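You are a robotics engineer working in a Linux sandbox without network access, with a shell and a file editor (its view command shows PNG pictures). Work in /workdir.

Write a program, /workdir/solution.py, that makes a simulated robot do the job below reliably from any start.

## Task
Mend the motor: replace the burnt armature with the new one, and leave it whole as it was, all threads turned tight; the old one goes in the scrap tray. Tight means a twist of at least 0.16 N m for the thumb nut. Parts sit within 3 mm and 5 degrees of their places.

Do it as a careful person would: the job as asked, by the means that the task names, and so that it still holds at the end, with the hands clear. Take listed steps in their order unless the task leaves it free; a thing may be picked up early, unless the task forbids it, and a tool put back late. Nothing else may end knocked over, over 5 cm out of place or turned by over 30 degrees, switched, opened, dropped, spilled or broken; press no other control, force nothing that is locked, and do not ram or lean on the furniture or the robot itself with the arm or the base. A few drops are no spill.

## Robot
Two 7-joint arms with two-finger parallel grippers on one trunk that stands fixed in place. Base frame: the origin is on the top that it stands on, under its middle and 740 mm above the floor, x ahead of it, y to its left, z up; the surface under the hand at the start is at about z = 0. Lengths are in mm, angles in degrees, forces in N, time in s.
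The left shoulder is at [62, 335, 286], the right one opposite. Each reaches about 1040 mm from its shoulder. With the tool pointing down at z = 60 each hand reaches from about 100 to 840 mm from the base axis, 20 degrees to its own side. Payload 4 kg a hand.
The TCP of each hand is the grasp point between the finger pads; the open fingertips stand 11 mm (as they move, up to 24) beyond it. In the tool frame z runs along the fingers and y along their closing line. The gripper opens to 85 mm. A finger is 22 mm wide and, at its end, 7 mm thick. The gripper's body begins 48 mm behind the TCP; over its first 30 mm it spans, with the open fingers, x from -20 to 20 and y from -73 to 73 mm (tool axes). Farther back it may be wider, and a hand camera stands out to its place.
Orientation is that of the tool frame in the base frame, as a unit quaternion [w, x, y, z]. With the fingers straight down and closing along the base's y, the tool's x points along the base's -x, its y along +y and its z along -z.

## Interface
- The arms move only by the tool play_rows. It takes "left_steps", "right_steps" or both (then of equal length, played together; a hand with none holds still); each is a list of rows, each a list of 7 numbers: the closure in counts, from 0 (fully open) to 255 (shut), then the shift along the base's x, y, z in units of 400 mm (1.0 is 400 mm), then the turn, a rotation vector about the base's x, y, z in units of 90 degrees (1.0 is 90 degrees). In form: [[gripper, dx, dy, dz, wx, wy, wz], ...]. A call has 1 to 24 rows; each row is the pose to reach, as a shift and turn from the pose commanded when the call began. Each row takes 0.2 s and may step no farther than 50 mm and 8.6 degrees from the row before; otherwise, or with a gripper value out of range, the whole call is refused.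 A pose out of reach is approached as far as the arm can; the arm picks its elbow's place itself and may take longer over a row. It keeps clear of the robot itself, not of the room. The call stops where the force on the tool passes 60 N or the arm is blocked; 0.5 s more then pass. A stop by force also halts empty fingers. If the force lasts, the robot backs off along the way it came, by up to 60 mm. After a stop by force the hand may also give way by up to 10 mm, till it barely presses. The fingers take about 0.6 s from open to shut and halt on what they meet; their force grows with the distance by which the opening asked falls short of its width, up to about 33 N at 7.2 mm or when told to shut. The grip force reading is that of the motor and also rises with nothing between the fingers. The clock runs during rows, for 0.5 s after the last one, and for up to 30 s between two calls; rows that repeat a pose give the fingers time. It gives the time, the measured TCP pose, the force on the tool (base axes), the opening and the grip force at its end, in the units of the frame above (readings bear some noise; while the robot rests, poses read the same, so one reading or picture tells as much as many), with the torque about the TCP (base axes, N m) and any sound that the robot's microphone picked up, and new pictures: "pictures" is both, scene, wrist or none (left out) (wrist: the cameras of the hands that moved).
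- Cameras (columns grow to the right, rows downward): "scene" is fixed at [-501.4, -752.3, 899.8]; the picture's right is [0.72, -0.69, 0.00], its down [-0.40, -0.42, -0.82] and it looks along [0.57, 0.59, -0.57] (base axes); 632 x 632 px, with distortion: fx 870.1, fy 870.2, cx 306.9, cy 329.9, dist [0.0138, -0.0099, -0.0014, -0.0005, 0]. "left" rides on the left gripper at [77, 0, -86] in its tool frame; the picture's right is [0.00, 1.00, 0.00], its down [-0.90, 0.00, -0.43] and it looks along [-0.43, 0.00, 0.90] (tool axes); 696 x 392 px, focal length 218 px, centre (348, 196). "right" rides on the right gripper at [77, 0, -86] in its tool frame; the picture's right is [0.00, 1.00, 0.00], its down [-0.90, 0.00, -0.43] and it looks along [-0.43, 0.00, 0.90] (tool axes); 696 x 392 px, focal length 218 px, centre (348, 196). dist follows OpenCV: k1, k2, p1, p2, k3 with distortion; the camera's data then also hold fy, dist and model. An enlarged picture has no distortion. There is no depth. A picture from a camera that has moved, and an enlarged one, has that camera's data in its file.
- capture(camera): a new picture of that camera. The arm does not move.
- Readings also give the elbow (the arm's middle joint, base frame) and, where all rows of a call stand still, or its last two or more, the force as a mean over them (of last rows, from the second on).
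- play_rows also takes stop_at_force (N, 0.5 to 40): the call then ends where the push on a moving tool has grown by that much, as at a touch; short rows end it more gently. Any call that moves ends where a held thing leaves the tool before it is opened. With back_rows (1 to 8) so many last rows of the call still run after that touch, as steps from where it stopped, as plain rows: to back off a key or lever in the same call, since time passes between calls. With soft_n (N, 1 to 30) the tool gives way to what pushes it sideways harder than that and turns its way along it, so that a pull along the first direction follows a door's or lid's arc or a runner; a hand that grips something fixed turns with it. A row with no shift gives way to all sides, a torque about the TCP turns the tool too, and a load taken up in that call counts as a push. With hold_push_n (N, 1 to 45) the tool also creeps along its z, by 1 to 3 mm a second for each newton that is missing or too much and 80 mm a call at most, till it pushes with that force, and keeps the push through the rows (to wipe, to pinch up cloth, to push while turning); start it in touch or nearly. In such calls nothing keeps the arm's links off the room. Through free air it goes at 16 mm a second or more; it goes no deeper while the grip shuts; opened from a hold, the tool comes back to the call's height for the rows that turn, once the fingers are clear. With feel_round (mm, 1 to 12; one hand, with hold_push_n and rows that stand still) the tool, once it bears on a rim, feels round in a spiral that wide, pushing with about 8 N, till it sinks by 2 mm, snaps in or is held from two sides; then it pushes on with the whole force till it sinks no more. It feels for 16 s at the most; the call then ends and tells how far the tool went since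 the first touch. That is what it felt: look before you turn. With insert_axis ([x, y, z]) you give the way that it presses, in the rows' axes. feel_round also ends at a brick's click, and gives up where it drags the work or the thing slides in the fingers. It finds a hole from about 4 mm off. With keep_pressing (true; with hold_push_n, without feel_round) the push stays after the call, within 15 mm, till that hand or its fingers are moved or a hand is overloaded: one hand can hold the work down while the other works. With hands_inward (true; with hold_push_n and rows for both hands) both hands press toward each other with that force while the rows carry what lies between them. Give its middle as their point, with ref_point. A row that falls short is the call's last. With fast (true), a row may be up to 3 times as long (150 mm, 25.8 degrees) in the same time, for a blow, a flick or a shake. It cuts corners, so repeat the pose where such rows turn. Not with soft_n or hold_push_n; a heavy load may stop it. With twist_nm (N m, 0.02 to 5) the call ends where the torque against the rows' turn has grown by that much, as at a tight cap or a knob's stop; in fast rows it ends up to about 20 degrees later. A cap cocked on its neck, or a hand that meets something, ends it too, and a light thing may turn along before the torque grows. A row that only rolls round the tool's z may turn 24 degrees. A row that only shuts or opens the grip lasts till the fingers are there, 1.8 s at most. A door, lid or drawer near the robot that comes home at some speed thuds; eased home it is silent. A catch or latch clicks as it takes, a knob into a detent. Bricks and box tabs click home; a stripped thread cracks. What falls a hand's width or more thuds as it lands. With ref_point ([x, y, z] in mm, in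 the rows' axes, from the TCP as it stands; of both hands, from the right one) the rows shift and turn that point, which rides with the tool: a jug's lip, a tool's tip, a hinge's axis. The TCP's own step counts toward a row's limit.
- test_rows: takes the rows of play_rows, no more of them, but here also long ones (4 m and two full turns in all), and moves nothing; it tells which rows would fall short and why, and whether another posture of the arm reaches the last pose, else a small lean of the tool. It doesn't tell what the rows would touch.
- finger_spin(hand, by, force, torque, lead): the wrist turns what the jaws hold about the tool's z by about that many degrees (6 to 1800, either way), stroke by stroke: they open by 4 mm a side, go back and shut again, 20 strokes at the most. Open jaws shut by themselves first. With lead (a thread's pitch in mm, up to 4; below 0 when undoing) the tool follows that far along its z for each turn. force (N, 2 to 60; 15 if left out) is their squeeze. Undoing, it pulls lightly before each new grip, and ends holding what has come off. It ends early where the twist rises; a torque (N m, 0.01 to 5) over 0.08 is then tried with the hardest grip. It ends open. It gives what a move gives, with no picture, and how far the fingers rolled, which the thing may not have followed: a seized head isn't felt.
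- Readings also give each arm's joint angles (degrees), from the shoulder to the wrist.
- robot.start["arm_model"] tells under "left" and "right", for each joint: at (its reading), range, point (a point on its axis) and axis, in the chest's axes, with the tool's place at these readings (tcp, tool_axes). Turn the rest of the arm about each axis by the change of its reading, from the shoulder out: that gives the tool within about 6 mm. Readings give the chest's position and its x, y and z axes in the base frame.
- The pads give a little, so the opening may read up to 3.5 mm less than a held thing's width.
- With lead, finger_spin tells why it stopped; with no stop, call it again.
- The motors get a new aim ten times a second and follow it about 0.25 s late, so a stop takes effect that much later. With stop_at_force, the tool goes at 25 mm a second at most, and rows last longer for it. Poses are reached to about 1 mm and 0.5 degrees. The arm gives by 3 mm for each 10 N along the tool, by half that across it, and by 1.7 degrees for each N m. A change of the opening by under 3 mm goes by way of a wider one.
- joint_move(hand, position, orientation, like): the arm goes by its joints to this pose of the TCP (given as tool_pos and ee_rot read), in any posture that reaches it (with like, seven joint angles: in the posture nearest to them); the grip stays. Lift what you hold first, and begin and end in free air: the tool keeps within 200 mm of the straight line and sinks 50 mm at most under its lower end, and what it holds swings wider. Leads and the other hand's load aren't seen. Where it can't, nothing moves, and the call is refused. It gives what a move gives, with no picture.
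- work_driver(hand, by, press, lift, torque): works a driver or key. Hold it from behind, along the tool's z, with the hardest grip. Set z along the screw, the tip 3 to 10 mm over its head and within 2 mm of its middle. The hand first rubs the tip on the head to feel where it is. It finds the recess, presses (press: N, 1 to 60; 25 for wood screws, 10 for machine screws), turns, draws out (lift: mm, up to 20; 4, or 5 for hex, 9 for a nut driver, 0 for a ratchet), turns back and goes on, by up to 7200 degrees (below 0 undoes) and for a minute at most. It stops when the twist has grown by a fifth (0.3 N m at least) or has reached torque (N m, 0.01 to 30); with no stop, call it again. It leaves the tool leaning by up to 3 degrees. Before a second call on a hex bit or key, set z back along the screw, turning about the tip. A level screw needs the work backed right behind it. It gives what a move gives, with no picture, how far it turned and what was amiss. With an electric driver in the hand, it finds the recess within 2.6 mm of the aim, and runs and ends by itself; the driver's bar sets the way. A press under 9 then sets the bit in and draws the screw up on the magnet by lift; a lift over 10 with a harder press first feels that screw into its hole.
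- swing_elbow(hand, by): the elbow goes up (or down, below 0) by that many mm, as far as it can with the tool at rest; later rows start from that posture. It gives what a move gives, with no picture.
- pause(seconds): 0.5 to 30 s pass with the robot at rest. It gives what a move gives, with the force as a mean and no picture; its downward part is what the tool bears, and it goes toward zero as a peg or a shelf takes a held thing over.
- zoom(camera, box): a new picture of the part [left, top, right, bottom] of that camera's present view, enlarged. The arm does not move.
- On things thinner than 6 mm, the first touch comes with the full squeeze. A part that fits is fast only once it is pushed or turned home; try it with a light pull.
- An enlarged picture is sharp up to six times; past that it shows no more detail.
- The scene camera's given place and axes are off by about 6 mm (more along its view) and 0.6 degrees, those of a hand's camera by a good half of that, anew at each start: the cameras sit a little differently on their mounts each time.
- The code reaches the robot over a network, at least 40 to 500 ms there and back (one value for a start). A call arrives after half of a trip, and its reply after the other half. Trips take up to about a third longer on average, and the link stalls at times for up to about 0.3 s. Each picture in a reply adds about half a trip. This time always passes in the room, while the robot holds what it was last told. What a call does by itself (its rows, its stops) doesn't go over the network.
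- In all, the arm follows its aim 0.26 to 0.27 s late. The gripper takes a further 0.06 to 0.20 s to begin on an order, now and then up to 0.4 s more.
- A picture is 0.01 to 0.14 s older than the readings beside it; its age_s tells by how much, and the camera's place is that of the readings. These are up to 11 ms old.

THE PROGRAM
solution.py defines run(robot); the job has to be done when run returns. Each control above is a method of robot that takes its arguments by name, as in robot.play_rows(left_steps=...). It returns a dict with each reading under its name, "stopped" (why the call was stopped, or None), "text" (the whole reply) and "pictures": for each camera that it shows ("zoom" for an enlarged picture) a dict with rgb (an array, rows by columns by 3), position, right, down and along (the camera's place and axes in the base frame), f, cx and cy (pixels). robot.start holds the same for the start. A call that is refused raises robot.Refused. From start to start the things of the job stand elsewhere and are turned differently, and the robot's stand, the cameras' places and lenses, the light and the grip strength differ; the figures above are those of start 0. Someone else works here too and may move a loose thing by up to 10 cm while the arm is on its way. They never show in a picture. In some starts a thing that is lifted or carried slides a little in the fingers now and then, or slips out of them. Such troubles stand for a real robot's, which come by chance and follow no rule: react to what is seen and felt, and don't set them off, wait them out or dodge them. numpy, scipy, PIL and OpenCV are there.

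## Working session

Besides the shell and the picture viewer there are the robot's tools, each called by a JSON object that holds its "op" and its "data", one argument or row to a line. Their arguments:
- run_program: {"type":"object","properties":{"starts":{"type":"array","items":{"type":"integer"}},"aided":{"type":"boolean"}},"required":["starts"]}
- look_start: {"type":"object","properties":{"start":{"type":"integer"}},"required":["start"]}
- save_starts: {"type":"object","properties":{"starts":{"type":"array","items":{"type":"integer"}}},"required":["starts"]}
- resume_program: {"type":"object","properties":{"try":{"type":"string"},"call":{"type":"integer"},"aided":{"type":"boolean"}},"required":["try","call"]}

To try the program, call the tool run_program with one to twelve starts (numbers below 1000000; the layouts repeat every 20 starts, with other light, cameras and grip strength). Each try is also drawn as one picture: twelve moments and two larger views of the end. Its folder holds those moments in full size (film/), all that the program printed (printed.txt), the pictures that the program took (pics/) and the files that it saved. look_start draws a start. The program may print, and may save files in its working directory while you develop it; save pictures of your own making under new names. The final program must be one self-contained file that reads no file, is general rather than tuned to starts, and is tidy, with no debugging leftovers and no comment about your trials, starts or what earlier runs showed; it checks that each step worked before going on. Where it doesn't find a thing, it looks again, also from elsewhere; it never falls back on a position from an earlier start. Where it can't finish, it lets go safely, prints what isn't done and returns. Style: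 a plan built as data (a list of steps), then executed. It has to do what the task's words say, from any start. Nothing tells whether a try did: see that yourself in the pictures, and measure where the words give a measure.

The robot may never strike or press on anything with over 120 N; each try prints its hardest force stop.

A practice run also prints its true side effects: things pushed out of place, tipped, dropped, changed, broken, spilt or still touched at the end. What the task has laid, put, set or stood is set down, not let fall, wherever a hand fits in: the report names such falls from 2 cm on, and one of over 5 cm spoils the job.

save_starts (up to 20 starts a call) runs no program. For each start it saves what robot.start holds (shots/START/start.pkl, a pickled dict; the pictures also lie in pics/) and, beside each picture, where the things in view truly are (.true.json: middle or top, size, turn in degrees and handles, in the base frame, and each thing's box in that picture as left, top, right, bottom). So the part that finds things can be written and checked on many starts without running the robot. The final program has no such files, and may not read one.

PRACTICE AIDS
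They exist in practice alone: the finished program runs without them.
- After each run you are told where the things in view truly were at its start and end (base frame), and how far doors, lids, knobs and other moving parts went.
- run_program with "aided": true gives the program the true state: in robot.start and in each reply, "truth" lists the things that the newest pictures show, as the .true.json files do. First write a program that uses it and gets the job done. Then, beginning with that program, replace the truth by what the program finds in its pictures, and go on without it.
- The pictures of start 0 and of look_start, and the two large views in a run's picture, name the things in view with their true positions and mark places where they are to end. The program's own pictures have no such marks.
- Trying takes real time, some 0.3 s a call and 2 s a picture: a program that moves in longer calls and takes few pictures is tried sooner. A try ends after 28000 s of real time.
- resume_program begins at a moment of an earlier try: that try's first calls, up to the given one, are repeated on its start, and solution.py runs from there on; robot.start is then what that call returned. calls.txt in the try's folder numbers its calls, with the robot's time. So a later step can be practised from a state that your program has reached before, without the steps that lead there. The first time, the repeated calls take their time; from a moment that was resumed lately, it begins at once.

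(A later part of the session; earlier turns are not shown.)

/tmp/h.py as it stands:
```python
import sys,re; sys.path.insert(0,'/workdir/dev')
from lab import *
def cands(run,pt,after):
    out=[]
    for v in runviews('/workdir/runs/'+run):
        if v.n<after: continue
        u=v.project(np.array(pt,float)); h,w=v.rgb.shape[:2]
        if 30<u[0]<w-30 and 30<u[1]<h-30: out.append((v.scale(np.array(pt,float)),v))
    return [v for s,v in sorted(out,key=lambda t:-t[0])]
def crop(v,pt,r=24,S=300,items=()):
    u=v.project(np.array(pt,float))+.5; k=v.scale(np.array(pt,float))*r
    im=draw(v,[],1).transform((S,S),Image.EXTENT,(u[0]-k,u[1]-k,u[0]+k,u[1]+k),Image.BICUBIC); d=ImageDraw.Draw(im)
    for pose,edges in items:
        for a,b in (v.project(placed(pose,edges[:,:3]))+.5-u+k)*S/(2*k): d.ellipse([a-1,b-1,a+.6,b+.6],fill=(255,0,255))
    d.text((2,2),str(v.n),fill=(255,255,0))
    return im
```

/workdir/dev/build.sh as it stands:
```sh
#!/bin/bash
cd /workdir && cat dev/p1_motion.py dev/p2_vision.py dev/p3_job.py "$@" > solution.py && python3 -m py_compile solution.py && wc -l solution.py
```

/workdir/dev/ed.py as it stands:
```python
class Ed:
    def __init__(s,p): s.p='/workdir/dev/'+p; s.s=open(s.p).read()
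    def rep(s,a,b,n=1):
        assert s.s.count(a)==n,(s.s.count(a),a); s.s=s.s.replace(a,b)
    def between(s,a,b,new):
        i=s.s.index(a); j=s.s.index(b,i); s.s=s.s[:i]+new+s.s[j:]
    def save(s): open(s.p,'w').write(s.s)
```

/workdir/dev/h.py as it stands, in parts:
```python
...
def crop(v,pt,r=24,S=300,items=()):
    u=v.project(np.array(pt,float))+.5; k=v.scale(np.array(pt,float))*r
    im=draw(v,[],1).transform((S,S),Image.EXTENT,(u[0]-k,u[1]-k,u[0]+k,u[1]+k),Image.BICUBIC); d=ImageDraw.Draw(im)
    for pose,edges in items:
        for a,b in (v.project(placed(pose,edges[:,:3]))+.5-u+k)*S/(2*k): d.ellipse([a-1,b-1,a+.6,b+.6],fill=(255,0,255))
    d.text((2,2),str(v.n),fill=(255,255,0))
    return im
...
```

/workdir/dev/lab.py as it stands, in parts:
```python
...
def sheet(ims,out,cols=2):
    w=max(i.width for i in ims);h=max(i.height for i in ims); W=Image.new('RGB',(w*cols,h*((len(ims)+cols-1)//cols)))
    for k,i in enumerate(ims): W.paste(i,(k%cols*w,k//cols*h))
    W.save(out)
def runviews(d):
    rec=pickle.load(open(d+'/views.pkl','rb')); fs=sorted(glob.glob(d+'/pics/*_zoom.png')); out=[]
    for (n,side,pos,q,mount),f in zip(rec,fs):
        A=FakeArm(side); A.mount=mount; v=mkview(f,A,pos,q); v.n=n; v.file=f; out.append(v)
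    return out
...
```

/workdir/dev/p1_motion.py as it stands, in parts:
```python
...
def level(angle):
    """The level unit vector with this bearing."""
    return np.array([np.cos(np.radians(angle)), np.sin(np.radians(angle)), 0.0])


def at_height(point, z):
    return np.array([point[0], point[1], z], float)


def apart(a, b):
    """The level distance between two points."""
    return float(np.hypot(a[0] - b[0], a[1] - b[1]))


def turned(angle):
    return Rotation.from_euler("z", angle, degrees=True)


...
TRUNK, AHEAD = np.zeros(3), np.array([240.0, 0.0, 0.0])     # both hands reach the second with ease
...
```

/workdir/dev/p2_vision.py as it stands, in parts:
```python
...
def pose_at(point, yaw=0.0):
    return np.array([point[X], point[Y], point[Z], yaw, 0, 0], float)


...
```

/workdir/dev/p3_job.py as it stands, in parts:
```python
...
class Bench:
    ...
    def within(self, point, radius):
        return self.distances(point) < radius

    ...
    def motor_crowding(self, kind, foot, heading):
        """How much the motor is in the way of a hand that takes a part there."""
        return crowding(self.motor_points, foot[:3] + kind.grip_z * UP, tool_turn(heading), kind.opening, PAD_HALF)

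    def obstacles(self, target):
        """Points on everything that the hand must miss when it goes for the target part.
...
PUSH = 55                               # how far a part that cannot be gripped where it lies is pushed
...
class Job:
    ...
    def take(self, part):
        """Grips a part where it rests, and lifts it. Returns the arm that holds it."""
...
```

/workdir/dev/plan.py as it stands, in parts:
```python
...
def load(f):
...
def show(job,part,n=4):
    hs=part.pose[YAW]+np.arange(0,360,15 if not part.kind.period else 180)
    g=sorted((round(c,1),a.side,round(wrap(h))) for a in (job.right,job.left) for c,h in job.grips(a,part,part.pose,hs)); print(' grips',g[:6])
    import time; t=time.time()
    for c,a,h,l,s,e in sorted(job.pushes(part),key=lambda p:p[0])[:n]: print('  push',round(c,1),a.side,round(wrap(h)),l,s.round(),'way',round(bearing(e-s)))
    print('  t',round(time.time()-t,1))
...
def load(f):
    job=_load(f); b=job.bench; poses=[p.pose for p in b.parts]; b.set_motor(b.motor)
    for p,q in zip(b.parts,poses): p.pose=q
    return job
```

```bash
cd /workdir && sed -i 's|^ 557.9: (.*|&\n 606.5: ("058_start143/state_223", [], "put the end bracket on", "set the first nut on its stud"),|' dev/t_res.py && dev/build.sh dev/hook.py dev/t_res.py; sed -n '222,226p' runs/058_start143/calls.txt | cut -c1-120
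```

```text
1580 solution.py
222 606.5 s play_rows
223 606.6 s zoom
224 613.3 s play_rows
225 616.0 s joint_move
226 620.8 s play_rows
```

{"op": "resume_program", "data": {
  "try": "058_start143",
  "call": 223,
  "aided": false
}}

```text
start 143: the program ran to its end; ended at 1221 s after 201 calls; force stops 0; side effects: none; picture: runs/059_start143/film.png
truly, at the start (base frame, mm): new armature middle [115.0, -124.0, 59.0], turned -126.0 degrees; end bracket middle [200.0, 40.0, 129.0], turned -90.0 degrees; thumb nut middle [200.0, 76.0, 139.0], turned -90.0 degrees; thumb nut middle [200.0, 4.0, 139.0], turned -90.0 degrees; burnt armature middle [200.0, 40.0, 75.0], turned -90.0 degrees; scrap tray top [223.0, 179.0, 4.0], turned -82.0 degrees; motor leaflet middle [528.0, -16.0, 133.0], turned -90.0 degrees; drill motor middle [350.0, 405.0, 53.0], turned 90.0 degrees; wooden armature block middle [210.0, -115.0, 14.0], turned -90.0 degrees; planet carrier middle [270.0, 365.0, 28.0], turned 140.0 degrees; scrap tray middle [223.0, 179.0, 14.0], turned -82.0 degrees; thrust washer middle [270.0, 445.0, 27.0], turned 90.0 degrees; planet carrier middle [190.0, 365.0, 28.0], turned 115.0 degrees; wooden parts board middle [270.0, 405.0, 28.0], turned -90.0 degrees; output spindle middle [190.0, 445.0, 43.0], turned 90.0 degrees
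truly, at the end (base frame, mm): new armature middle [200.0, 40.0, 75.0], turned -126.0 degrees; end bracket middle [199.0, 40.0, 129.0], turned -90.0 degrees; thumb nut middle [335.0, 96.0, 7.0], turned 43.0 degrees; thumb nut middle [290.0, -140.0, 7.0], turned -34.0 degrees; burnt armature middle [234.0, 175.0, 21.0], turned 98.0 degrees; scrap tray top [223.0, 179.0, 4.0], turned -82.0 degrees; scrap tray middle [223.0, 179.0, 14.0], turned -82.0 degrees; wooden armature block middle [180.0, -149.0, 14.0], turned -113.0 degrees; motor leaflet middle [528.0, -16.0, 133.0], turned -90.0 degrees; drill motor middle [350.0, 405.0, 53.0], turned 90.0 degrees; gearbox leaflet middle [548.0, 580.0, 133.0], turned -90.0 degrees; planet carrier middle [190.0, 365.0, 28.0], turned 115.0 degrees; planet carrier middle [270.0, 365.0, 28.0], turned 140.0 degrees; thrust washer middle [270.0, 445.0, 27.0], turned 90.0 degrees; wooden parts board middle [270.0, 405.0, 28.0], turned -90.0 degrees; output spindle middle [190.0, 445.0, 43.0], turned 90.0 degrees
put the end bracket on: the end bracket had to be pushed clear first
put the end bracket on: the end bracket had to be pushed clear first
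put the end bracket on: the hand met something at the end bracket
put the end bracket on: the end bracket had to be pushed clear first
put the end bracket on: the end bracket had to be pushed clear first
put the end bracket on: the end bracket had to be pushed clear first
put the end bracket on: what the right hand held has slipped out
put the end bracket on: the end bracket is not where it was
put the end bracket on True
```

```bash
cd /workdir; grep -E "found|push |!! seat|stop_at_force': 10" runs/059_start143/log.txt | sed -E 's/ J \[[^]]*\]//; s/ T \[[^]]*\]//' | cut -c1-200; python3 - <<'E'
import sys; sys.path.insert(0,'/workdir/dev')
from h import *
vs=runviews('/workdir/runs/059_start143')
ims=[]
for v in vs:
    if abs(v.tcp[0]-253)<5 and abs(v.tcp[1]+50)<5: ims.append(crop(v,(210,-80,10),130,320))
v0=[v for v in runviews('/workdir/runs/058_start143') if abs(v.tcp[0]-253)<5 and abs(v.tcp[1]+50)<5 and v.n<223][-1]
sheet([crop(v0,(210,-80,10),130,320)]+ims,'/workdir/pics/b059.png',4)
E
```

```text
   2  609.9    push 41.0 right 525 40 [264.2, 34.5, 22.9] [276.9, -37.4, 22.9]
  10  642.0     play_ r 19 {'stop_at_force': 10.0} [276.9, -36.7, 27.1] F [-0.3, 0.4, 0.3] gap 0.1 27.5  
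  12  647.1 !! seat Setback('the end bracket had to be pushed clear first')
  30  711.3    found end bracket BRACKET_FLIPPED [229.4, -47.0, 0.0, -19.8, 0.0, 0.0]
  30  711.3    push 46.5 right 510 40 [258.7, -24.6, 22.9] [252.3, -97.3, 22.9]
  35  737.3     play_ r 19 {'stop_at_force': 10.0} [253.1, -96.9, 27.7] F [0.6, -0.2, -0.6] gap 0.3 27.7  
  37  742.3 !! seat Setback('the end bracket had to be pushed clear first')
  55  806.9    found end bracket BRACKET_FLIPPED [218.5, -98.6, 0.0, -45.6, 0.0, 0.0]
  62  826.5 !! seat Setback('the hand met something at the end bracket')
  64  832.4    push 13.8 right 30 -40 [199.2, -110.3, 22.9] [262.4, -73.8, 22.9]
  69  853.9 !! seat Setback('the end bracket had to be pushed clear first')
  75  861.7    found end bracket BRACKET_FLIPPED [217.7, -98.8, 0.0, -45.2, 0.0, 0.0]
  75  861.7    push 13.8 left 270 0 [163.7, -98.8, 28.0] [229.8, -68.0, 28.0]
  82  892.0 !! seat Setback('the end bracket had to be pushed clear first')
  90  907.9    found end bracket BRACKET_FLIPPED [218.1, -98.8, 0.0, -45.3, 0.0, 0.0]
  90  907.9    push 21.9 left 615 0 [155.3, -82.0, 28.0] [227.2, -69.3, 28.0]
  96  937.0     play_ l 19 {'stop_at_force': 10.0} [227.7, -68.1, 27.8] F [0.3, -0.6, -0.4] gap 0.1 26.9  
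  98  942.0 !! seat Setback('the end bracket had to be pushed clear first')
 118 1008.2    found end bracket BRACKET_FLIPPED [249.2, -96.9, 0.0, -99.1, 0.0, 0.0]
 130 1030.4 !! seat Setback('what the right hand held has slipped out')
 149 1091.9    found end bracket BRACKET [211.3, -93.8, 0.0, -65.9, 0.0, 0.0]
 156 1110.5 !! seat Setback('the end bracket is not where it was')
 174 1174.9    found end bracket BRACKET [259.6, -61.6, 0.0, -49.7, 0.0, 0.0]
```

View /workdir/pics/b059.png

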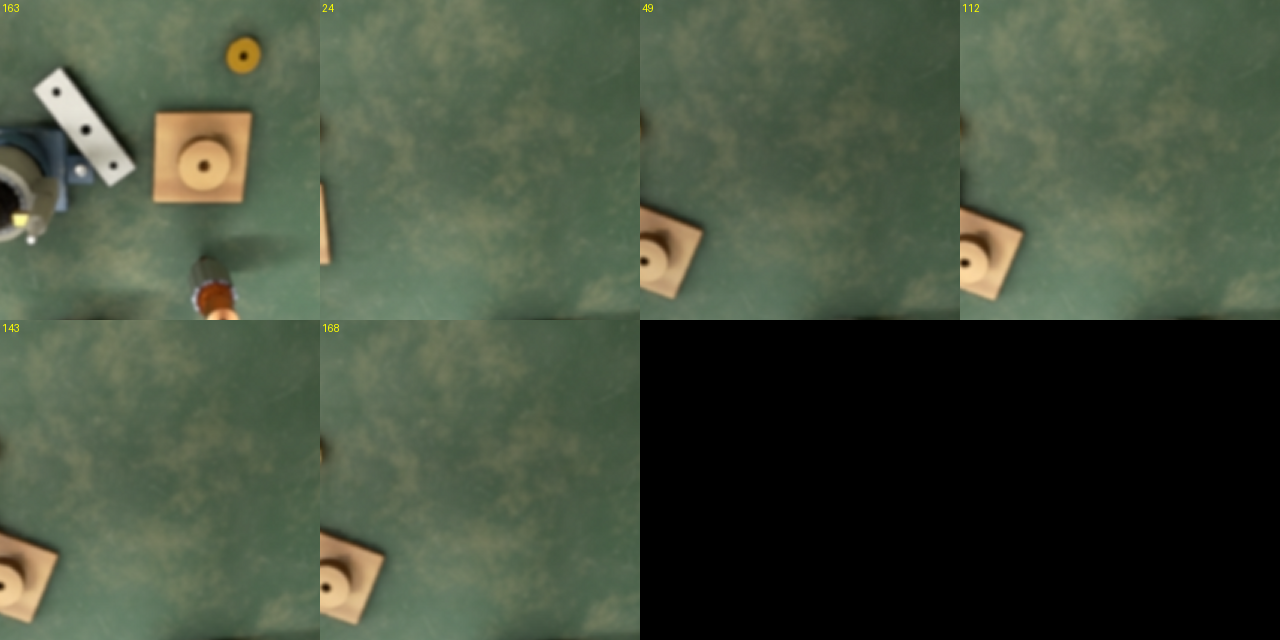

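```bash
cat > /tmp/p143b.py <<'E'
import sys; sys.path.insert(0,'/workdir/dev')
from plan import *
job=load('058_start143/state_223'); b=job.bench; p=b.bracket
b.heights[b.within(np.array([115,-124.]),45)]=0
b.heights[b.within(np.array([234,-22.]),55)&(b.heights>1)&(b.cells[...,1]>-75)]=0
for pose in ([234.4,-22.1,37.3],[229.4,-47,-19.8],[175.2,-45.8,8.9]):
    p.pose=pose_at([pose[0],pose[1],0],pose[2]); print(pose)
    fp=KDTree(b.obstacles(p)[:,:2]); o=p.outline
    for a in range(-180,180,20):
        way=level(a)
        room=np.array([fp.query((o+s*way)[:,:2])[0].min() for s in range(10,100,10)])
        deep=np.array([(fp.query((o+s*way)[:,:2])[0]<8).sum() for s in range(10,100,10)])
        print(a,room.round(0),deep,[round(min(b.motor_crowding(p.kind,p.pose[:3]+d*way,h) for h in p.headings)) for d in (55,90)])
print(len(o))
E
python3 /tmp/p143b.py
```

```text
[234.4, -22.1, 37.3]
-180 [2. 1. 0. 1. 0. 0. 0. 1. 1.] [15 32 52 58 61 48 44 38 34] [102, 2]
-160 [1. 0. 0. 1. 1. 1. 1. 1. 1.] [14 29 45 37 27 27 32 29  9] [60, 0]
-140 [2. 2. 1. 1. 0. 1. 1. 2. 1.] [11 17 18 20 35 20 15 23 25] [48, 0]
-120 [1. 4. 1. 1. 1. 1. 1. 1. 1.] [ 8 10 17 38 46 63 72 77 87] [55, 0]
-100 [4. 1. 0. 0. 0. 1. 1. 0. 1.] [ 4  7 26 43 59 76 81 92 98] [35, 0]
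-80 [6. 1. 1. 1. 0. 1. 0. 1. 0.] [ 3  8 26 42 53 62 62 59 57] [4, 0]
-60 [7. 4. 1. 1. 1. 1. 1. 1. 2.] [ 2  6 17 36 39 40 38 28 15] [0, 0]
-40 [ 7.  7.  1.  1.  1.  2.  4. 11. 16.] [ 2  2  7 12 23  9  5  0  0] [1, 0]
-20 [ 6. 13. 10.  6. 10. 15. 21. 27. 35.] [4 0 0 2 0 0 0 0 0] [7, 0]
0 [ 3.  9. 15. 20. 24. 30. 38. 46. 54.] [5 0 0 0 0 0 0 0 0] [10, 0]
20 [ 1.  3.  7. 14. 17. 20. 26. 33. 39.] [10  5  1  0  0  0  0  0  0] [9, 0]
40 [ 2.  1.  1.  0.  1.  3. 11. 18. 10.] [16 16 11  5  6  3  0  0  0] [15, 1]
60 [2. 0. 1. 2. 1. 0. 1. 3. 3.] [29 39 16 31 31 34 22 10  6] [64, 22]
80 [1. 0. 1. 1. 1. 1. 1. 1. 0.] [36 50 42 53 52 47 40 36 33] [142, 89]
100 [2. 0. 1. 0. 1. 0. 1. 0. 1.] [40 61 59 70 66 69 60 64 66] [222, 185]
120 [2. 0. 1. 0. 1. 1. 1. 0. 1.] [36 63 62 79 86 88 81 90 84] [260, 256]
140 [1. 0. 0. 0. 1. 0. 0. 1. 0.] [30 55 76 76 92 73 64 57 59] [221, 169]
160 [1. 2. 0. 1. 1. 0. 1. 0. 2.] [15 38 61 75 74 56 53 47 37] [151, 77]
[229.4, -47, -19.8]
-180 [2. 1. 2. 5. 5. 5. 5. 5. 5.] [18 11 10  7  4  4  4  4  4] [106, 49]
-160 [1. 2. 2. 2. 2. 0. 1. 1. 1.] [11 11 13 29 40 42 45 41 41] [53, 1]
-140 [1. 1. 1. 1. 1. 0. 0. 1. 1.] [12 11 36 61 74 76 78 75 59] [14, 0]
-120 [1. 2. 2. 1. 0. 1. 0. 0. 0.] [ 10  11  40  69  98 106  95  86  84] [3, 0]
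-100 [2. 2. 1. 1. 1. 0. 1. 1. 1.] [11 11 35 62 81 87 89 95 96] [0, 0]
-80 [2. 1. 1. 0. 1. 1. 1. 0. 0.] [ 10  10  32  55  72  83  97 105  99] [0, 0]
-60 [1. 2. 2. 1. 1. 2. 0. 1. 1.] [ 9  5 19 21 36 49 54 61 65] [0, 0]
-40 [ 2.  5.  4.  2.  1.  3.  1.  3. 10.] [ 8  5  5  8  9 20 15  8  0] [0, 0]
-20 [ 1.  2.  6. 14. 14. 14. 14. 19. 26.] [11  6  3  0  0  0  0  0  0] [0, 0]
0 [ 3.  4.  4. 13. 16. 22. 30. 39. 48.] [22 17  5  0  0  0  0  0  0] [0, 0]
20 [ 3.  0.  0.  1.  2.  9. 17. 25. 33.] [26 28 13  8  5  0  0  0  0] [0, 0]
40 [ 0.  1.  1.  1.  1.  1.  2.  9. 17.] [28 36 24 30 31 20  8  0  0] [0, 0]
60 [1. 1. 1. 0. 0. 1. 1. 1. 1.] [30 26 41 38 32 39 36 35 23] [17, 5]
80 [1. 1. 0. 0. 0. 1. 1. 2. 1.] [32 32 45 57 61 43 44 37 41] [97, 127]
100 [2. 0. 0. 0. 1. 1. 1. 1. 1.] [28 33 51 65 63 71 70 60 68] [202, 271]
120 [1. 1. 0. 0. 1. 0. 1. 0. 1.] [26 37 61 65 74 95 88 70 74] [240, 264]
140 [1. 2. 1. 1. 1. 0. 0. 1. 0.] [25 28 44 49 42 55 60 70 60] [182, 143]
160 [1. 2. 1. 1. 1. 2. 1. 1. 2.] [25 12 19 25 22 14 24 32 17] [147, 55]
[175.2, -45.8, 8.9]
-180 [ 1.  1.  1.  7. 17. 22. 18.  8.  2.] [10  8  6  1  0  0  0  1  5] [0, 0]
-160 [ 1.  5.  8. 12. 10.  9. 13. 21. 30.] [9 5 0 0 0 0 0 0 0] [0, 0]
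-140 [ 4. 10.  5.  1.  4.  2.  1.  7. 15.] [ 6  0  7  9 19 24 10  2  0] [0, 0]
-120 [7. 4. 1. 1. 1. 1. 1. 1. 1.] [ 2  6 14 31 39 43 41 38 34] [0, 0]
-100 [9. 2. 0. 0. 1. 1. 1. 0. 2.] [ 0 13 33 58 72 66 64 60 57] [0, 0]
-80 [9. 1. 0. 0. 0. 1. 0. 1. 0.] [ 0 14 36 68 83 83 85 85 83] [0, 0]
-60 [9. 1. 1. 0. 1. 0. 0. 1. 0.] [  0  11  29  63  93 102 102  92  85] [0, 0]
-40 [7. 5. 1. 0. 1. 0. 0. 0. 1.] [ 2  5 17 51 67 76 81 77 68] [11, 0]
-20 [4. 9. 6. 1. 1. 1. 2. 1. 1.] [ 8  0  5 14 20 28 39 40 36] [57, 3]
0 [ 1.  2.  4.  5.  7.  9. 10. 12. 14.] [9 9 8 5 2 0 0 0 0] [100, 9]
20 [1. 2. 1. 0. 4. 1. 1. 0. 1.] [ 9 15 20 21 18 30 33 35 15] [129, 18]
40 [1. 1. 2. 1. 0. 1. 0. 0. 1.] [15 17 32 38 40 60 60 65 50] [171, 125]
60 [3. 0. 1. 1. 1. 0. 0. 1. 1.] [19 36 49 62 85 85 74 75 68] [232, 258]
80 [0. 0. 1. 0. 1. 1. 1. 1. 1.] [23 38 55 67 67 82 71 72 69] [245, 289]
100 [1. 1. 1. 0. 0. 1. 2. 1. 1.] [23 32 53 63 71 63 41 39 43] [153, 148]
120 [2. 1. 1. 0. 1. 1. 0. 0. 1.] [25 34 35 37 44 40 39 36 34] [31, 6]
140 [3. 1. 1. 0. 1. 0. 1. 5. 4.] [27 26 34 27 32 30 18  8  4] [3, 0]
160 [1. 2. 3. 3. 4. 4. 8. 2. 3.] [19 21 16  7  4  4  0  6 13] [0, 0]
124
```

```bash
cd /workdir && python3 - <<'E'
import sys; sys.path.insert(0,'dev')
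from ed import Ed
e=Ed('p3_job.py')
e.between('        Room for the hand, most of all by the motor','            for arm, heading, lean in product((self.right','''        Room for the hand, most of all by the motor, is cheap; so is a free way to where the part is easy to take.
        """
        bench, outline = self.bench, part.outline
        obstacles = np.vstack([bench.obstacles(part), *[bench.motor_points] * 5])
        footprint, middle = KDTree(obstacles[:, :2]), at_height(outline.mean(axis=0), 6)
        for side, slant in product(range(0, 360, 15), (0, -25, 25) if part.kind.radius > 30 else (0,)):
            local, way = turned(-side).apply(outline - middle), level(side + slant)
            back = middle + local[np.abs(local[:, Y]) < 18, X].min() * level(side)
            tips = back - 18 * level(side) + np.outer([0, 28, 18 + PUSH], way)
            gaps = np.array([footprint.query((outline + shift * way)[:, :2])[0] for shift in range(10, PUSH, 10)])
            beyond = part.pose[:3] + 1.5 * PUSH * way
            gain = (3 * np.log(1 + np.minimum(gaps.min(axis=1), 40)).sum() - 400 * np.mean(gaps < 8)
                    - min(bench.motor_crowding(part.kind, beyond, heading) for heading in part.headings) / 2
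                    - max(apart(middle + PUSH * way, AHEAD), 150) / 4)
''')
e.save()
E
cat > /tmp/p143.py <<'E'
import sys; sys.path.insert(0,'/workdir/dev')
from plan import *
job=load('058_start143/state_223'); b=job.bench; p=b.bracket
b.heights[b.within(np.array([115,-124.]),45)]=0
show(job,p,3)
b.heights[b.within(np.array([234,-22.]),55)&(b.heights>1)&(b.cells[...,1]>-75)]=0
for pose in ([210.6,-48.3,-18.4],[175.2,-45.8,8.9],[240.7,-44.2,6.6],[189.4,-42.2,-25.4],[151.9,-34.8,-76.6]):
    p.pose=pose_at([pose[0],pose[1],0],pose[2]); print(pose); show(job,p,3)
for f,n in (('043_start115/state_391','bracket'),('049_start117/state_255','bracket'),('055_start131/state_481','first'),('058_start138/state_244','first')):
    job=load(f); p=[q for q in job.bench.parts if n in q.name][0]; print(f,p.pose,job.bench.motor[:2],job.bench.tray); show(job,p,3)
E
python3 /tmp/p143.py | sed 's/np.float64//g'; grep -h " push " runs/04[45]_start115/log.txt runs/053*/log.txt runs/056*/log.txt | cut -c1-150
```

```text
 grips [((150.5), 'right', 37), ((150.7), 'left', -143), ((150.7), 'left', 37)]
  push 62.1 left -75 -20 [172. -47.  27.] way -10
  push 66.2 left -60 -20 [180. -62.  27.] way 5
  push 76.8 left -75 -20 [172. -47.  27.] way 15
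  t 3.5
[210.6, -48.3, -18.4]
 grips [((138.7), 'left', -18), ((138.8), 'right', -18), ((138.8), 'right', 162), ((138.9), 'left', 162)]
  push 78.2 left -90 -20 [278. -56.  27.] way 180
  push 81.4 left -105 -20 [144. -38.  27.] way -15
  push 86.0 left -180 40 [292. -48.  23.] way 180
  t 3.2
[175.2, -45.8, 8.9]
 grips [((119.2), 'right', 9), ((119.3), 'left', -171), ((119.3), 'left', 9), ((119.4), 'right', -171)]
  push 66.9 left -75 -20 [242. -36.  27.] way -165
  push 76.2 left -90 -20 [242. -53.  27.] way 180
  push 81.0 left -90 -20 [108. -53.  27.] way 0
  t 2.7
[240.7, -44.2, 6.6]
 grips [((95.2), 'right', 7), ((95.3), 'left', -173), ((95.3), 'left', 7), ((95.4), 'right', -173)]
  push 42.1 right -15 -20 [312. -63.  27.] way -170
  push 42.1 right 165 20 [312. -63.  27.] way -170
  push 43.0 right -75 -20 [307. -34.  27.] way -165
  t 3.4
[189.4, -42.2, -25.4]
 grips [((148.1), 'left', -25), ((148.2), 'right', -25), ((148.2), 'right', 155), ((148.3), 'left', 155)]
  push 55.2 left -90 -20 [255. -50.  27.] way 180
  push 74.9 left -105 -20 [252. -67.  27.] way 165
  push 96.0 left -75 -20 [248. -34.  27.] way -165
  t 2.8
[151.9, -34.8, -76.6]
 grips [((97.2), 'left', -77), ((99.2), 'right', 103)]
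  push 27.3 left -90 -20 [187. -42.  27.] way 180
  push 36.4 left -105 -20 [190. -53.  27.] way -170
  push 37.7 left -90 -20 [187. -42.  27.] way -155
  t 2.3
043_start115/state_391 [269.64  34.15   0.   -65.66   0.     0.  ] [199.94  40.01] [350.  28.   0. 102.   0.   0.]
 grips [((115.1), 'left', -66), ((115.3), 'right', -66), ((128.9), 'right', 114)]
  push 67.4 right 30 -20 [309. -19.  27.] way 95
  push 68.4 left 30 -20 [309. -19.  27.] way 95
  push 68.4 left -150 20 [309. -19.  27.] way 95
  t 3.4
049_start117/state_255 [410.53  -1.26   0.   107.41   0.     0.  ] [199.94  40.16] [192. 226.   0. 176.   0.   0.]
 grips [((126.6), 'left', -73), ((126.7), 'right', 107), ((126.9), 'right', -73)]
  push -2.4 left 30 40 [432. -67.  23.] way 145
  push -2.2 left -165 -20 [420. -67.  27.] way 130
  push -1.3 right 15 20 [420. -67.  27.] way 130
  t 4.5
055_start131/state_481 [352.5  -86.49   0.     0.     0.     0.  ] [199.94 -59.96] [136. 118.   0.  14.   0.   0.]
 grips [((31.5), 'left', -165), ((32.2), 'left', -180), ((45.5), 'left', -150), ((46.7), 'right', 165), ((65.1), 'left', -135), ((67.0), 'right', 150)]
  push 48.6 left 60 40 [360. -73.  23.] way -120
  push 49.3 right -15 20 [353. -56.  27.] way -105
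  push 50.3 left -15 20 [353. -56.  27.] way -105
  t 1.8
058_start138/state_244 [ 241.72 -119.2     0.      0.      0.      0.  ] [199.94 -60.05] [210.  78.   0.   4.   0.   0.]
 grips [((40.4), 'left', -30), ((40.5), 'right', -30), ((42.0), 'left', -45), ((42.2), 'right', -45), ((52.1), 'left', -15), ((52.1), 'right', -15)]
  push 21.7 right -30 -20 [ 233. -149.   27.] way 60
  push 22.0 left -45 -20 [ 226. -146.   27.] way 45
  push 22.4 right 150 40 [ 239. -152.   23.] way 60
  t 1.1
  12  929.0    push right 375 [255.0, 110.8, 27.0] [273.9, 40.3, 27.0]
  10  716.1    push 0.0 left 195 -20 [420.2, -67.0, 26.7] [368.6, -15.4, 26.7]
  49  850.5    push 7.1 right 555 -20 [362.3, 110.0, 26.7] [381.2, 39.5, 26.7]
```

```bash
cd /workdir && dev/build.sh dev/hook.py dev/t_res.py
```

```text
1582 solution.py
```

{"op": "resume_program", "data": {
  "try": "058_start143",
  "call": 223,
  "aided": false
}}

```text
start 143: the program ran to its end; ended at 1533 s after 312 calls; force stops 0; side effects: none; picture: runs/060_start143/film.png
truly, at the start (base frame, mm): new armature middle [115.0, -124.0, 59.0], turned -126.0 degrees; end bracket middle [200.0, 40.0, 129.0], turned -90.0 degrees; thumb nut middle [200.0, 76.0, 139.0], turned -90.0 degrees; thumb nut middle [200.0, 4.0, 139.0], turned -90.0 degrees; burnt armature middle [200.0, 40.0, 75.0], turned -90.0 degrees; scrap tray top [223.0, 179.0, 4.0], turned -82.0 degrees; motor leaflet middle [528.0, -16.0, 133.0], turned -90.0 degrees; drill motor middle [350.0, 405.0, 53.0], turned 90.0 degrees; wooden armature block middle [210.0, -115.0, 14.0], turned -90.0 degrees; planet carrier middle [270.0, 365.0, 28.0], turned 140.0 degrees; scrap tray middle [223.0, 179.0, 14.0], turned -82.0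 degrees; thrust washer middle [270.0, 445.0, 27.0], turned 90.0 degrees; planet carrier middle [190.0, 365.0, 28.0], turned 115.0 degrees; wooden parts board middle [270.0, 405.0, 28.0], turned -90.0 degrees; output spindle middle [190.0, 445.0, 43.0], turned 90.0 degrees
truly, at the end (base frame, mm): new armature middle [200.0, 40.0, 75.0], turned -126.0 degrees; end bracket middle [399.0, -425.0, 7.0], turned 147.0 degrees; thumb nut middle [335.0, 96.0, 7.0], turned 43.0 degrees; thumb nut middle [290.0, -140.0, 7.0], turned -34.0 degrees; burnt armature middle [234.0, 175.0, 21.0], turned 98.0 degrees; scrap tray top [223.0, 179.0, 4.0], turned -82.0 degrees; motor leaflet middle [528.0, -16.0, 133.0], turned -90.0 degrees; wooden armature block middle [207.0, -121.0, 14.0], turned -94.0 degrees; drill motor middle [350.0, 405.0, 53.0], turned 90.0 degrees; gearbox leaflet middle [548.0, 580.0, 133.0], turned -90.0 degrees; planet carrier middle [270.0, 365.0, 28.0], turned 140.0 degrees; thrust washer middle [270.0, 445.0, 27.0], turned 90.0 degrees; wooden parts board middle [270.0, 405.0, 28.0], turned -90.0 degrees; output spindle middle [190.0, 445.0, 43.0], turned 90.0 degrees; scrap tray middle [223.0, 179.0, 14.0], turned -82.0 degrees; planet carrier middle [190.0, 365.0, 28.0], turned 115.0 degrees
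put the end bracket on: the end bracket had to be pushed clear first
put the end bracket on: the end bracket had to be pushed clear first
put the end bracket on: the end bracket had to be pushed clear first
put the end bracket on: the end bracket had to be pushed clear first
put the end bracket on: the end bracket had to be pushed clear first
put the end bracket on: the end bracket had to be pushed clear first
put the end bracket on: what the right hand held has slipped out
put the end bracket on: the end bracket had to be pushed clear first
put the end bracket on: what the right hand held has slipped out
put the end bracket on: the end bracket is not where it was
put the end bracket on: the end bracket is not where it was
put the end bracket on: the end bracket is not where it was
put the end bracket on False
```

```bash
cd /workdir; grep -E "found|push |!! seat|stop_at_force': 10|== (roll_over|lay_aside|set_down)" runs/060_start143/log.txt | sed -E 's/ J \[[^]]*\]//; s/ T \[[^]]*\]//' | cut -c1-200; tail -75 runs/060_start143/log.txt | sed -E 's/ J \[[^]]*\]//; s/ T \[[^]]*\]//' | cut -c1-170 | grep -vE "search" | head -70
```

```text
   2  609.9 == roll_over ['end bracket']
   2  609.9    push 62.1 left 285 -20 [172.0, -46.6, 26.7] [243.9, -59.3, 26.7]
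   6  629.4     play_ l 19 {'stop_at_force': 10.0} [244.8, -58.9, 26.3] F [-0.4, -0.5, -0.3] gap 0.3 26.2  
   8  634.4 !! seat Setback('the end bracket had to be pushed clear first')
  28  700.7    found end bracket BRACKET_FLIPPED [261.4, -0.4, 0.0, 98.1, 0.0, 0.0]
  28  700.7 == roll_over ['end bracket']
  28  700.7    push -4.8 right 360 -20 [268.9, 66.6, 26.7] [299.7, 0.5, 26.7]
  32  724.6     play_ r 19 {'stop_at_force': 10.0} [299.3, 1.1, 27.5] F [0.3, 0.9, -0.2] gap 0.0 27.3  
  34  729.6 !! seat Setback('the end bracket had to be pushed clear first')
  52  789.0    found end bracket BRACKET_FLIPPED [246.9, -38.9, 0.0, 49.7, 0.0, 0.0]
  52  789.0 == roll_over ['end bracket']
  52  789.0    push 18.9 right 360 -20 [254.4, -97.4, 26.7] [285.3, -31.2, 26.7]
  57  813.5     play_ r 19 {'stop_at_force': 10.0} [285.4, -31.8, 32.3] F [0.3, -0.2, 0.4] gap 0.2 27.1  
  59  818.4 !! seat Setback('the end bracket had to be pushed clear first')
  65  826.5    found end bracket BRACKET_FLIPPED [248.6, -29.8, 0.0, 54.9, 0.0, 0.0]
  65  826.5 == roll_over ['end bracket']
  65  826.5    push 16.9 right 165 40 [244.9, -98.1, 22.9] [291.9, -42.2, 22.9]
  70  850.9 !! seat Setback('the end bracket had to be pushed clear first')
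  76  863.1    found end bracket BRACKET_FLIPPED [248.4, -29.7, 0.0, 54.8, 0.0, 0.0]
  76  863.1 == roll_over ['end bracket']
  76  863.1    push 19.1 left 285 -20 [193.7, -52.2, 26.7] [264.2, -33.3, 26.7]
  82  893.7     play_ l 19 {'stop_at_force': 10.0} [264.7, -32.6, 26.4] F [0.3, 0.2, 0.1] gap 0.0 27.6  
  84  898.8 !! seat Setback('the end bracket had to be pushed clear first')
 104  965.1    found end bracket BRACKET_FLIPPED [287.6, -21.4, 0.0, 105.6, 0.0, 0.0]
 104  965.1 == roll_over ['end bracket']
 104  965.1    push -15.7 right 300 0 [257.2, -38.9, 28.0] [320.4, -2.4, 28.0]
 109  992.6     play_ r 19 {'stop_at_force': 10.0} [320.4, -2.8, 28.2] F [0.0, 0.9, 0.9] gap 0.0 27.3  
 111  997.7 !! seat Setback('the end bracket had to be pushed clear first')
 129 1059.2    found end bracket BRACKET_FLIPPED [341.8, 9.5, 0.0, 119.3, 0.0, 0.0]
 129 1059.2 == roll_over ['end bracket']
 145 1084.7 == lay_aside ['end bracket']
 149 1094.6 == set_down ['end bracket', '']
 162 1122.2 !! seat Setback('what the right hand held has slipped out')
 169 1133.5    found end bracket BRACKET [364.5, -387.9, 5.1, -69.4, -0.4, -1.8]
 169 1133.5    push 32.4 right 105 0 [382.1, -452.2, 28.0] [363.2, -381.7, 28.0]
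 173 1155.2     play_ r 19 {'stop_at_force': 10.0} [363.1, -382.0, 28.4] F [-0.7, -0.2, 1.7] gap 0.0 27.8  
 175 1160.2 !! seat Setback('the end bracket had to be pushed clear first')
 223 1290.9    found end bracket BRACKET_FLIPPED [420.3, -400.6, 0.0, -69.3, 0.0, 0.0]
 223 1290.9 == roll_over ['end bracket']
 232 1314.2 !! seat Setback('what the right hand held has slipped out')
 291 1485.5    found end bracket BRACKET_ON_SIDE [443.4, -152.1, 0.0, -90.3, 0.0, 0.0]
 291 1485.5 == roll_over ['end bracket']
 294 1494.1 !! seat Setback('the end bracket is not where it was')
 300 1504.4    found end bracket BRACKET_ON_SIDE [443.9, -158.5, 0.0, -90.3, 0.0, 0.0]
 300 1504.4 == roll_over ['end bracket']
 303 1513.4 !! seat Setback('the end bracket is not where it was')
 309 1524.0    found end bracket BRACKET_ON_SIDE [444.0, -155.9, 0.0, -90.3, 0.0, 0.0]
 309 1524.0 == roll_over ['end bracket']
 312 1532.8 !! seat Setback('the end bracket is not where it was')
 294 1494.1 !! take Setback('the end bracket is not where it was')
 294 1494.1 !! roll_over Setback('the end bracket is not where it was')
 294 1494.1 !! seat Setback('the end bracket is not where it was')
 294 1494.1 == recover []
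 294 1494.1 == back_off []
 295 1495.6     play_ r 1  [443.3, -151.8, 190.3] F [0.1, -0.1, 0.6] gap 38.5 0.2  
 296 1497.5     play_ r 6  [442.8, -152.2, 300.0] F [0.1, -1.1, -0.2] gap 38.5 0.1  
 296 1497.5 == find ['end bracket']
 297 1501.2     play_ r 15  [443.8, -152.1, 300.2] F [-0.3, 0.5, 0.5] gap 84.9 0.0  
 298 1501.2     view 89
 299 1504.4     play_ r 11  [443.5, -152.1, 299.9] F [-0.5, 0.2, -0.1] gap 84.9 0.1  
 300 1504.4     view 90
 300 1504.4    > askew BRACKET [462.4, -150.0, 18.5, -92.3, 15.8, 16.2]
 300 1504.4    > askew BRACKET_FLIPPED [463.3, -147.0, 17.3, -91.0, 4.7, 14.6]
 300 1504.4    > agree BRACKET [456.1, -142.6, 0.0, -90.2, 0.0, 0.0] 0.33
 300 1504.4    > agree BRACKET_FLIPPED [447.5, -153.1, 0.0, -90.1, 0.0, 0.0] 0.27
 300 1504.4    > agree BRACKET_ON_SIDE [443.9, -158.5, 0.0, -90.3, 0.0, 0.0] 0.7
 300 1504.4    > agree BRACKET_ON_END [449.8, -158.7, 0.0, -180.3, 0.0, 0.0] 0.34
 300 1504.4    > agree BRACKET [462.4, -150.0, 18.5, -92.3, 15.8, 16.2] 0.41
 300 1504.4    > agree BRACKET_FLIPPED [463.3, -147.0, 17.3, -91.0, 4.7, 14.6] 0.44
 300 1504.4    found end bracket BRACKET_ON_SIDE [443.9, -158.5, 0.0, -90.3, 0.0, 0.0]
 300 1504.4 == seat ['end bracket']
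 300 1504.4 == roll_over ['end bracket']
 300 1504.4 == best_grip ['end bracket', '']
 300 1504.4 == take ['end bracket']
 300 1504.4 == best_grip ['end bracket']
 300 1504.4 == reach_round ['end bracket']
 300 1504.4 == approach ['end bracket']
 300 1504.4 == best_grip ['end bracket', '']
 301 1512.2     play_ r 24  [444.0, -158.4, 193.8] F [0.8, -0.3, -0.3] gap 28.2 0.2  
 302 1513.4     play_ r 2  [444.0, -158.3, 190.2] F [0.5, 1.0, 0.5] gap 28.2 0.1  
 302 1513.4 == sight ['right', 'end bracket', '']
 303 1513.4     view 91
 303 1513.4 !! sight Setback('the end bracket is not where it was')
 303 1513.4 !! approach Setback('the end bracket is not where it was')
 303 1513.4 !! reach_round Setback('the end bracket is not where it was')
 303 1513.4 !! take Setback('the end bracket is not where it was')
 303 1513.4 !! roll_over Setback('the end bracket is not where it was')
 303 1513.4 !! seat Setback('the end bracket is not where it was')
 303 1513.4 == recover []
 303 1513.4 == back_off []
 304 1515.2     play_ r 1  [444.1, -158.3, 190.2] F [0.7, -0.6, 0.2] gap 39.1 0.0  
 305 1517.1     play_ r 6  [444.4, -158.3, 300.3] F [0.4, -0.6, 0.3] gap 39.1 0.1  
 305 1517.1 == find ['end bracket']
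 306 1520.8     play_ r 15  [444.1, -158.4, 300.1] F [0.6, 0.4, 0.9] gap 85.1 0.1  
 307 1520.8     view 92
 308 1524.0     play_ r 11  [444.1, -158.8, 300.1] F [-0.1, -0.2, 0.4] gap 85.1 0.1  
 309 1524.0     view 93
 309 1524.0    > askew BRACKET [461.0, -151.4, 8.2, -88.4, -14.8, 15.9]
 309 1524.0    > askew BRACKET_FLIPPED [463.3, -146.8, 16.8, -90.9, 4.0, 14.1]
 309 1524.0    > agree BRACKET [455.8, -146.7, 0.0, -77.5, 0.0, 0.0] 0.26
 309 1524.0    > agree BRACKET_FLIPPED [447.9, -152.9, 0.0, -90.5, 0.0, 0.0] 0.35
 309 1524.0    > agree BRACKET_ON_SIDE [444.0, -155.9, 0.0, -90.3, 0.0, 0.0] 0.76
 309 1524.0    > agree BRACKET_ON_END [449.9, -161.9, 0.0, -180.2, 0.0, 0.0] 0.45
 309 1524.0    > agree BRACKET [461.0, -151.4, 8.2, -88.4, -14.8, 15.9] 0.41
 309 1524.0    > agree BRACKET_FLIPPED [463.3, -146.8, 16.8, -90.9, 4.0, 14.1] 0.46
 309 1524.0    found end bracket BRACKET_ON_SIDE [444.0, -155.9, 0.0, -90.3, 0.0, 0.0]
 309 1524.0 == seat ['end bracket']
 309 1524.0 == roll_over ['end bracket']
 309 1524.0 == best_grip ['end bracket', '']
 309 1524.0 == take ['end bracket']
 309 1524.0 == best_grip ['end bracket']
 309 1524.0 == reach_round ['end bracket']
 309 1524.0 == approach ['end bracket']
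 309 1524.0 == best_grip ['end bracket', '']
 310 1531.6     play_ r 24  [443.8, -156.2, 194.0] F [0.6, 0.3, 1.0] gap 27.7 0.0  
 311 1532.8     play_ r 2  [444.0, -155.5, 189.9] F [-0.3, 0.6, -0.6] gap 27.7 0.0  
 311 1532.8 == sight ['right', 'end bracket', '']
 312 1532.8     view 94
 312 1532.8 !! sight Setback('the end bracket is not where it was')
```

```bash
cd /workdir && f() { awk -v a=$2 -v b=$3 '$1>=a && $1<=b' runs/$1/log.txt | sed -E 's/ J \[[^]]*\]//; s/ T \[[^]]*\]//' | grep -E "play|== (roll|descend|shut)" | cut -c1-230; }; echo 058; f 058_start143 390 399; echo 059; f 059_start143 122 130; echo 060; f 060_start143 154 162;  echo 060b; f 060_start143 225 232; grep -l "roll_over \['end bracket'\]" runs/0[2-5]*/log.txt
```

```text
058
 390 1204.4     play_ r 5 {'stop_at_force': 6.0} [119.2, -28.6, 26.8] F [-0.4, 0.6, -0.9] gap 41.8 0.1  
 392 1205.6     play_ r 1  [120.1, -27.5, 27.1] F [0.2, 0.3, 0.2] gap 41.8 0.2  
 393 1206.6     play_ r 1  [120.1, -27.5, 27.1] F [-0.5, 0.5, 0.9] gap 41.8 0.0  
 394 1207.5     play_ r 1  [119.2, -28.2, 27.0] F [-0.1, 0.9, 0.2] gap 41.8 0.0  
 395 1208.5     play_ r 1  [119.2, -28.1, 27.0] F [-0.5, 0.0, 0.1] gap 41.8 0.0  
 396 1209.4     play_ r 1  [120.9, -28.3, 26.9] F [-0.5, 0.4, -0.1] gap 41.8 0.1  
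 397 1210.5     play_ r 1  [120.8, -28.4, 26.8] F [0.1, 0.8, -0.2] gap 29.6 0.1  
 397 1210.5 == shut_on ['right', 'end bracket']
 398 1211.6     play_ r 1  [120.8, -28.4, 26.8] F [-0.3, -0.5, -0.2] gap 26.0 34.2  
 399 1213.9     play_ r 7  [119.6, -28.0, 178.8] F [0.6, -0.6, 1.1] gap 0.0 27.2 stopped in row 7 (right hand): the held thing left the tool; the commanded pose is now the 
059
 122 1019.3     play_ r 24 {'stop_at_force': 6.0} [248.7, -97.4, 94.0] F [-0.2, 0.4, 0.7] gap 42.8 0.0  
 123 1022.5     play_ r 12 {'stop_at_force': 6.0} [249.1, -97.8, 46.0] F [-0.5, 0.0, 0.1] gap 42.8 0.1  
 124 1022.5 == descend ['right', 'end bracket', '']
 125 1024.5     play_ r 5 {'stop_at_force': 6.0} [248.4, -98.2, 27.0] F [-0.8, 1.2, 0.0] gap 42.8 0.1  
 127 1025.7     play_ r 1  [249.3, -97.4, 27.0] F [-0.5, 0.1, 0.5] gap 42.8 0.0  
 128 1026.8     play_ r 1  [249.2, -97.4, 26.9] F [-0.4, -0.1, 0.6] gap 30.2 0.0  
 128 1026.8 == shut_on ['right', 'end bracket']
 129 1028.1     play_ r 1  [249.2, -97.4, 26.9] F [-1.0, 0.5, -0.2] gap 26.0 34.1  
 130 1030.4     play_ r 7  [248.0, -96.1, 177.9] F [0.2, 0.3, -0.2] gap 0.0 24.9 stopped in row 7 (right hand): the held thing left the tool; the commanded pose is now the 
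060
 154 1104.7     play_ r 2  [345.4, -385.6, 189.6] F [0.1, 0.3, 0.3] gap 42.6 0.0  
 156 1105.9     play_ r 1  [345.4, -385.5, 189.6] F [-0.1, -0.2, 0.0] gap 42.6 0.0  
 157 1108.5     play_ r 9  [343.2, -375.6, 189.7] F [-0.2, 0.2, -0.3] gap 42.6 0.1  
 157 1108.5 == descend ['right', 'end bracket', '']
 158 1114.0     play_ r 24 {'stop_at_force': 6.0} [343.4, -376.3, 96.4] F [0.3, -0.4, 1.0] gap 42.6 0.0  
 159 1118.4     play_ r 18 {'stop_at_force': 6.0} [343.5, -375.8, 25.5] F [0.1, 0.3, 0.1] gap 42.6 0.1  
 159 1118.4 == shut_on ['right', 'end bracket']
 160 1119.7     play_ r 1  [343.3, -375.8, 25.7] F [-0.5, -1.2, 0.9] gap 26.0 33.9  
 161 1121.2     play_ r 4  [342.6, -376.7, 110.7] F [-0.4, 0.8, -0.4] gap 0.0 25.5  
 162 1122.2     play_ r 15  [342.7, -376.7, 110.4] F [0.3, 0.2, -0.3] gap 0.0 25.8 stopped in row 1 (right hand): the held thing left the tool; the commanded pose is now the 
060b
 226 1298.0     play_ r 1  [419.5, -401.4, 190.5] F [0.5, -0.7, 0.2] gap 41.9 0.1  
 227 1300.6     play_ r 9  [416.2, -392.2, 190.2] F [-0.2, 0.3, 0.1] gap 41.9 0.0  
 227 1300.6 == descend ['right', 'end bracket', '']
 228 1306.1     play_ r 24 {'stop_at_force': 6.0} [416.9, -391.8, 95.8] F [-0.3, -0.5, -0.6] gap 41.9 0.1  
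 229 1310.4     play_ r 18 {'stop_at_force': 6.0} [416.6, -392.4, 25.3] F [0.5, 0.1, -0.2] gap 41.9 0.1  
 229 1310.4 == shut_on ['right', 'end bracket']
 230 1311.8     play_ r 1  [416.5, -392.4, 25.2] F [0.2, 0.3, 0.1] gap 26.0 33.8  
 231 1313.3     play_ r 4  [416.5, -392.4, 110.7] F [-0.2, -0.1, 0.5] gap 0.0 24.6  
 232 1314.2     play_ r 16  [416.2, -392.2, 110.4] F [0.1, -1.0, 0.4] gap 0.0 24.8 stopped in row 1 (right hand): the held thing left the tool; the commanded pose is now the 
runs/028_start72/log.txt
runs/028_start73/log.txt
runs/029_start73/log.txt
runs/030_start73/log.txt
runs/031_start73/log.txt
runs/036_start79/log.txt
runs/043_start114/log.txt
runs/043_start115/log.txt
runs/044_start115/log.txt
runs/049_start117/log.txt
runs/049_start119/log.txt
runs/051_start117/log.txt
runs/053_start117/log.txt
runs/054_start119/log.txt
runs/055_start126/log.txt
runs/055_start127/log.txt
runs/058_start143/log.txt
runs/059_start143/log.txt
```

```bash
cd /workdir && for r in 036_start79 043_start114 044_start115 051_start117 053_start117 054_start119 055_start126 055_start127; do echo "$r: $(grep -E "roll_over \['end bracket|found end bracket|## SLIP \('end|!! roll_over" runs/$r/log.txt | sed -E 's/^ *[0-9]+ +[0-9.]+ +//; s/== roll_over.*/R/; s/found end bracket BRACKET_?([A-Z_]*).*/[\1]/; s/## SLIP.*/INJ/; s/!! roll_over Setback\(.(.{30}).*/!\1/' | tr '\n' ' ')"; done; python3 - <<'E'
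import sys; sys.path.insert(0,'/workdir/dev')
from lab import *
import glob
fs=sorted(glob.glob('/workdir/runs/060_start143/pics/*zoom.png')); rec=pickle.load(open('/workdir/runs/060_start143/views.pkl','rb')); print(len(fs),len(rec))
fs=fs[-len(rec):]
ims=[]
for (n,side,pos,q,m),f in zip(rec,fs):
    if n>=232 and (n<252 or n>=288):
        im=Image.open(f).convert('RGB').resize((300,300)); ImageDraw.Draw(im).text((2,2),f'{n} {pos.round()}',fill=(255,255,0)); ims.append(im)
print(len(ims)); sheet(ims[:12]+ims[-4:],'/workdir/pics/b060.png',4)
E
```

```text
036_start79: INJ [ON_END] !the new armature is not where  !the new armature did not stay  R !the end bracket is not where i [ON_END] R !the end bracket is not where i [ON_END] R !the end bracket is not where i [ON_END] R !the end bracket is not where i [ON_END] R !the end bracket is not where i [ON_END] R !the end bracket is not where i 
043_start114: [FLIPPED] R INJ !the end bracket has slipped ou [FLIPPED] R [ON_END] R [] 
044_start115: R !the hand met something at the  R !the end bracket had to be push [ON_SIDE] R [ON_END] R [] 
051_start117: R !the hand met something at the  R !the end bracket had to be push [FLIPPED] R !the end bracket had to be push [FLIPPED] R [ON_END] R [] 
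053_start117: R !the hand met something at the  R !the end bracket had to be push [FLIPPED] R !the hand met something at the  R !the end bracket had to be push [FLIPPED] R !the fingers closed to 0 mm on  [FLIPPED] R [ON_END] R [] 
054_start119: [FLIPPED] R !the end bracket had to be push [FLIPPED] R [ON_END] R [] 
055_start126: INJ [] INJ [ON_SIDE] R [ON_END] R [] 
055_start127: INJ [] !the hand met something at the  !the new armature had to be pus !the new armature had to be pus !the hand met something at the  !the new armature had to be pus !the hand met something at the  !the new armature had to be pus INJ [FLIPPED] R !what the right hand held has s [] [] 
96 95
16
```

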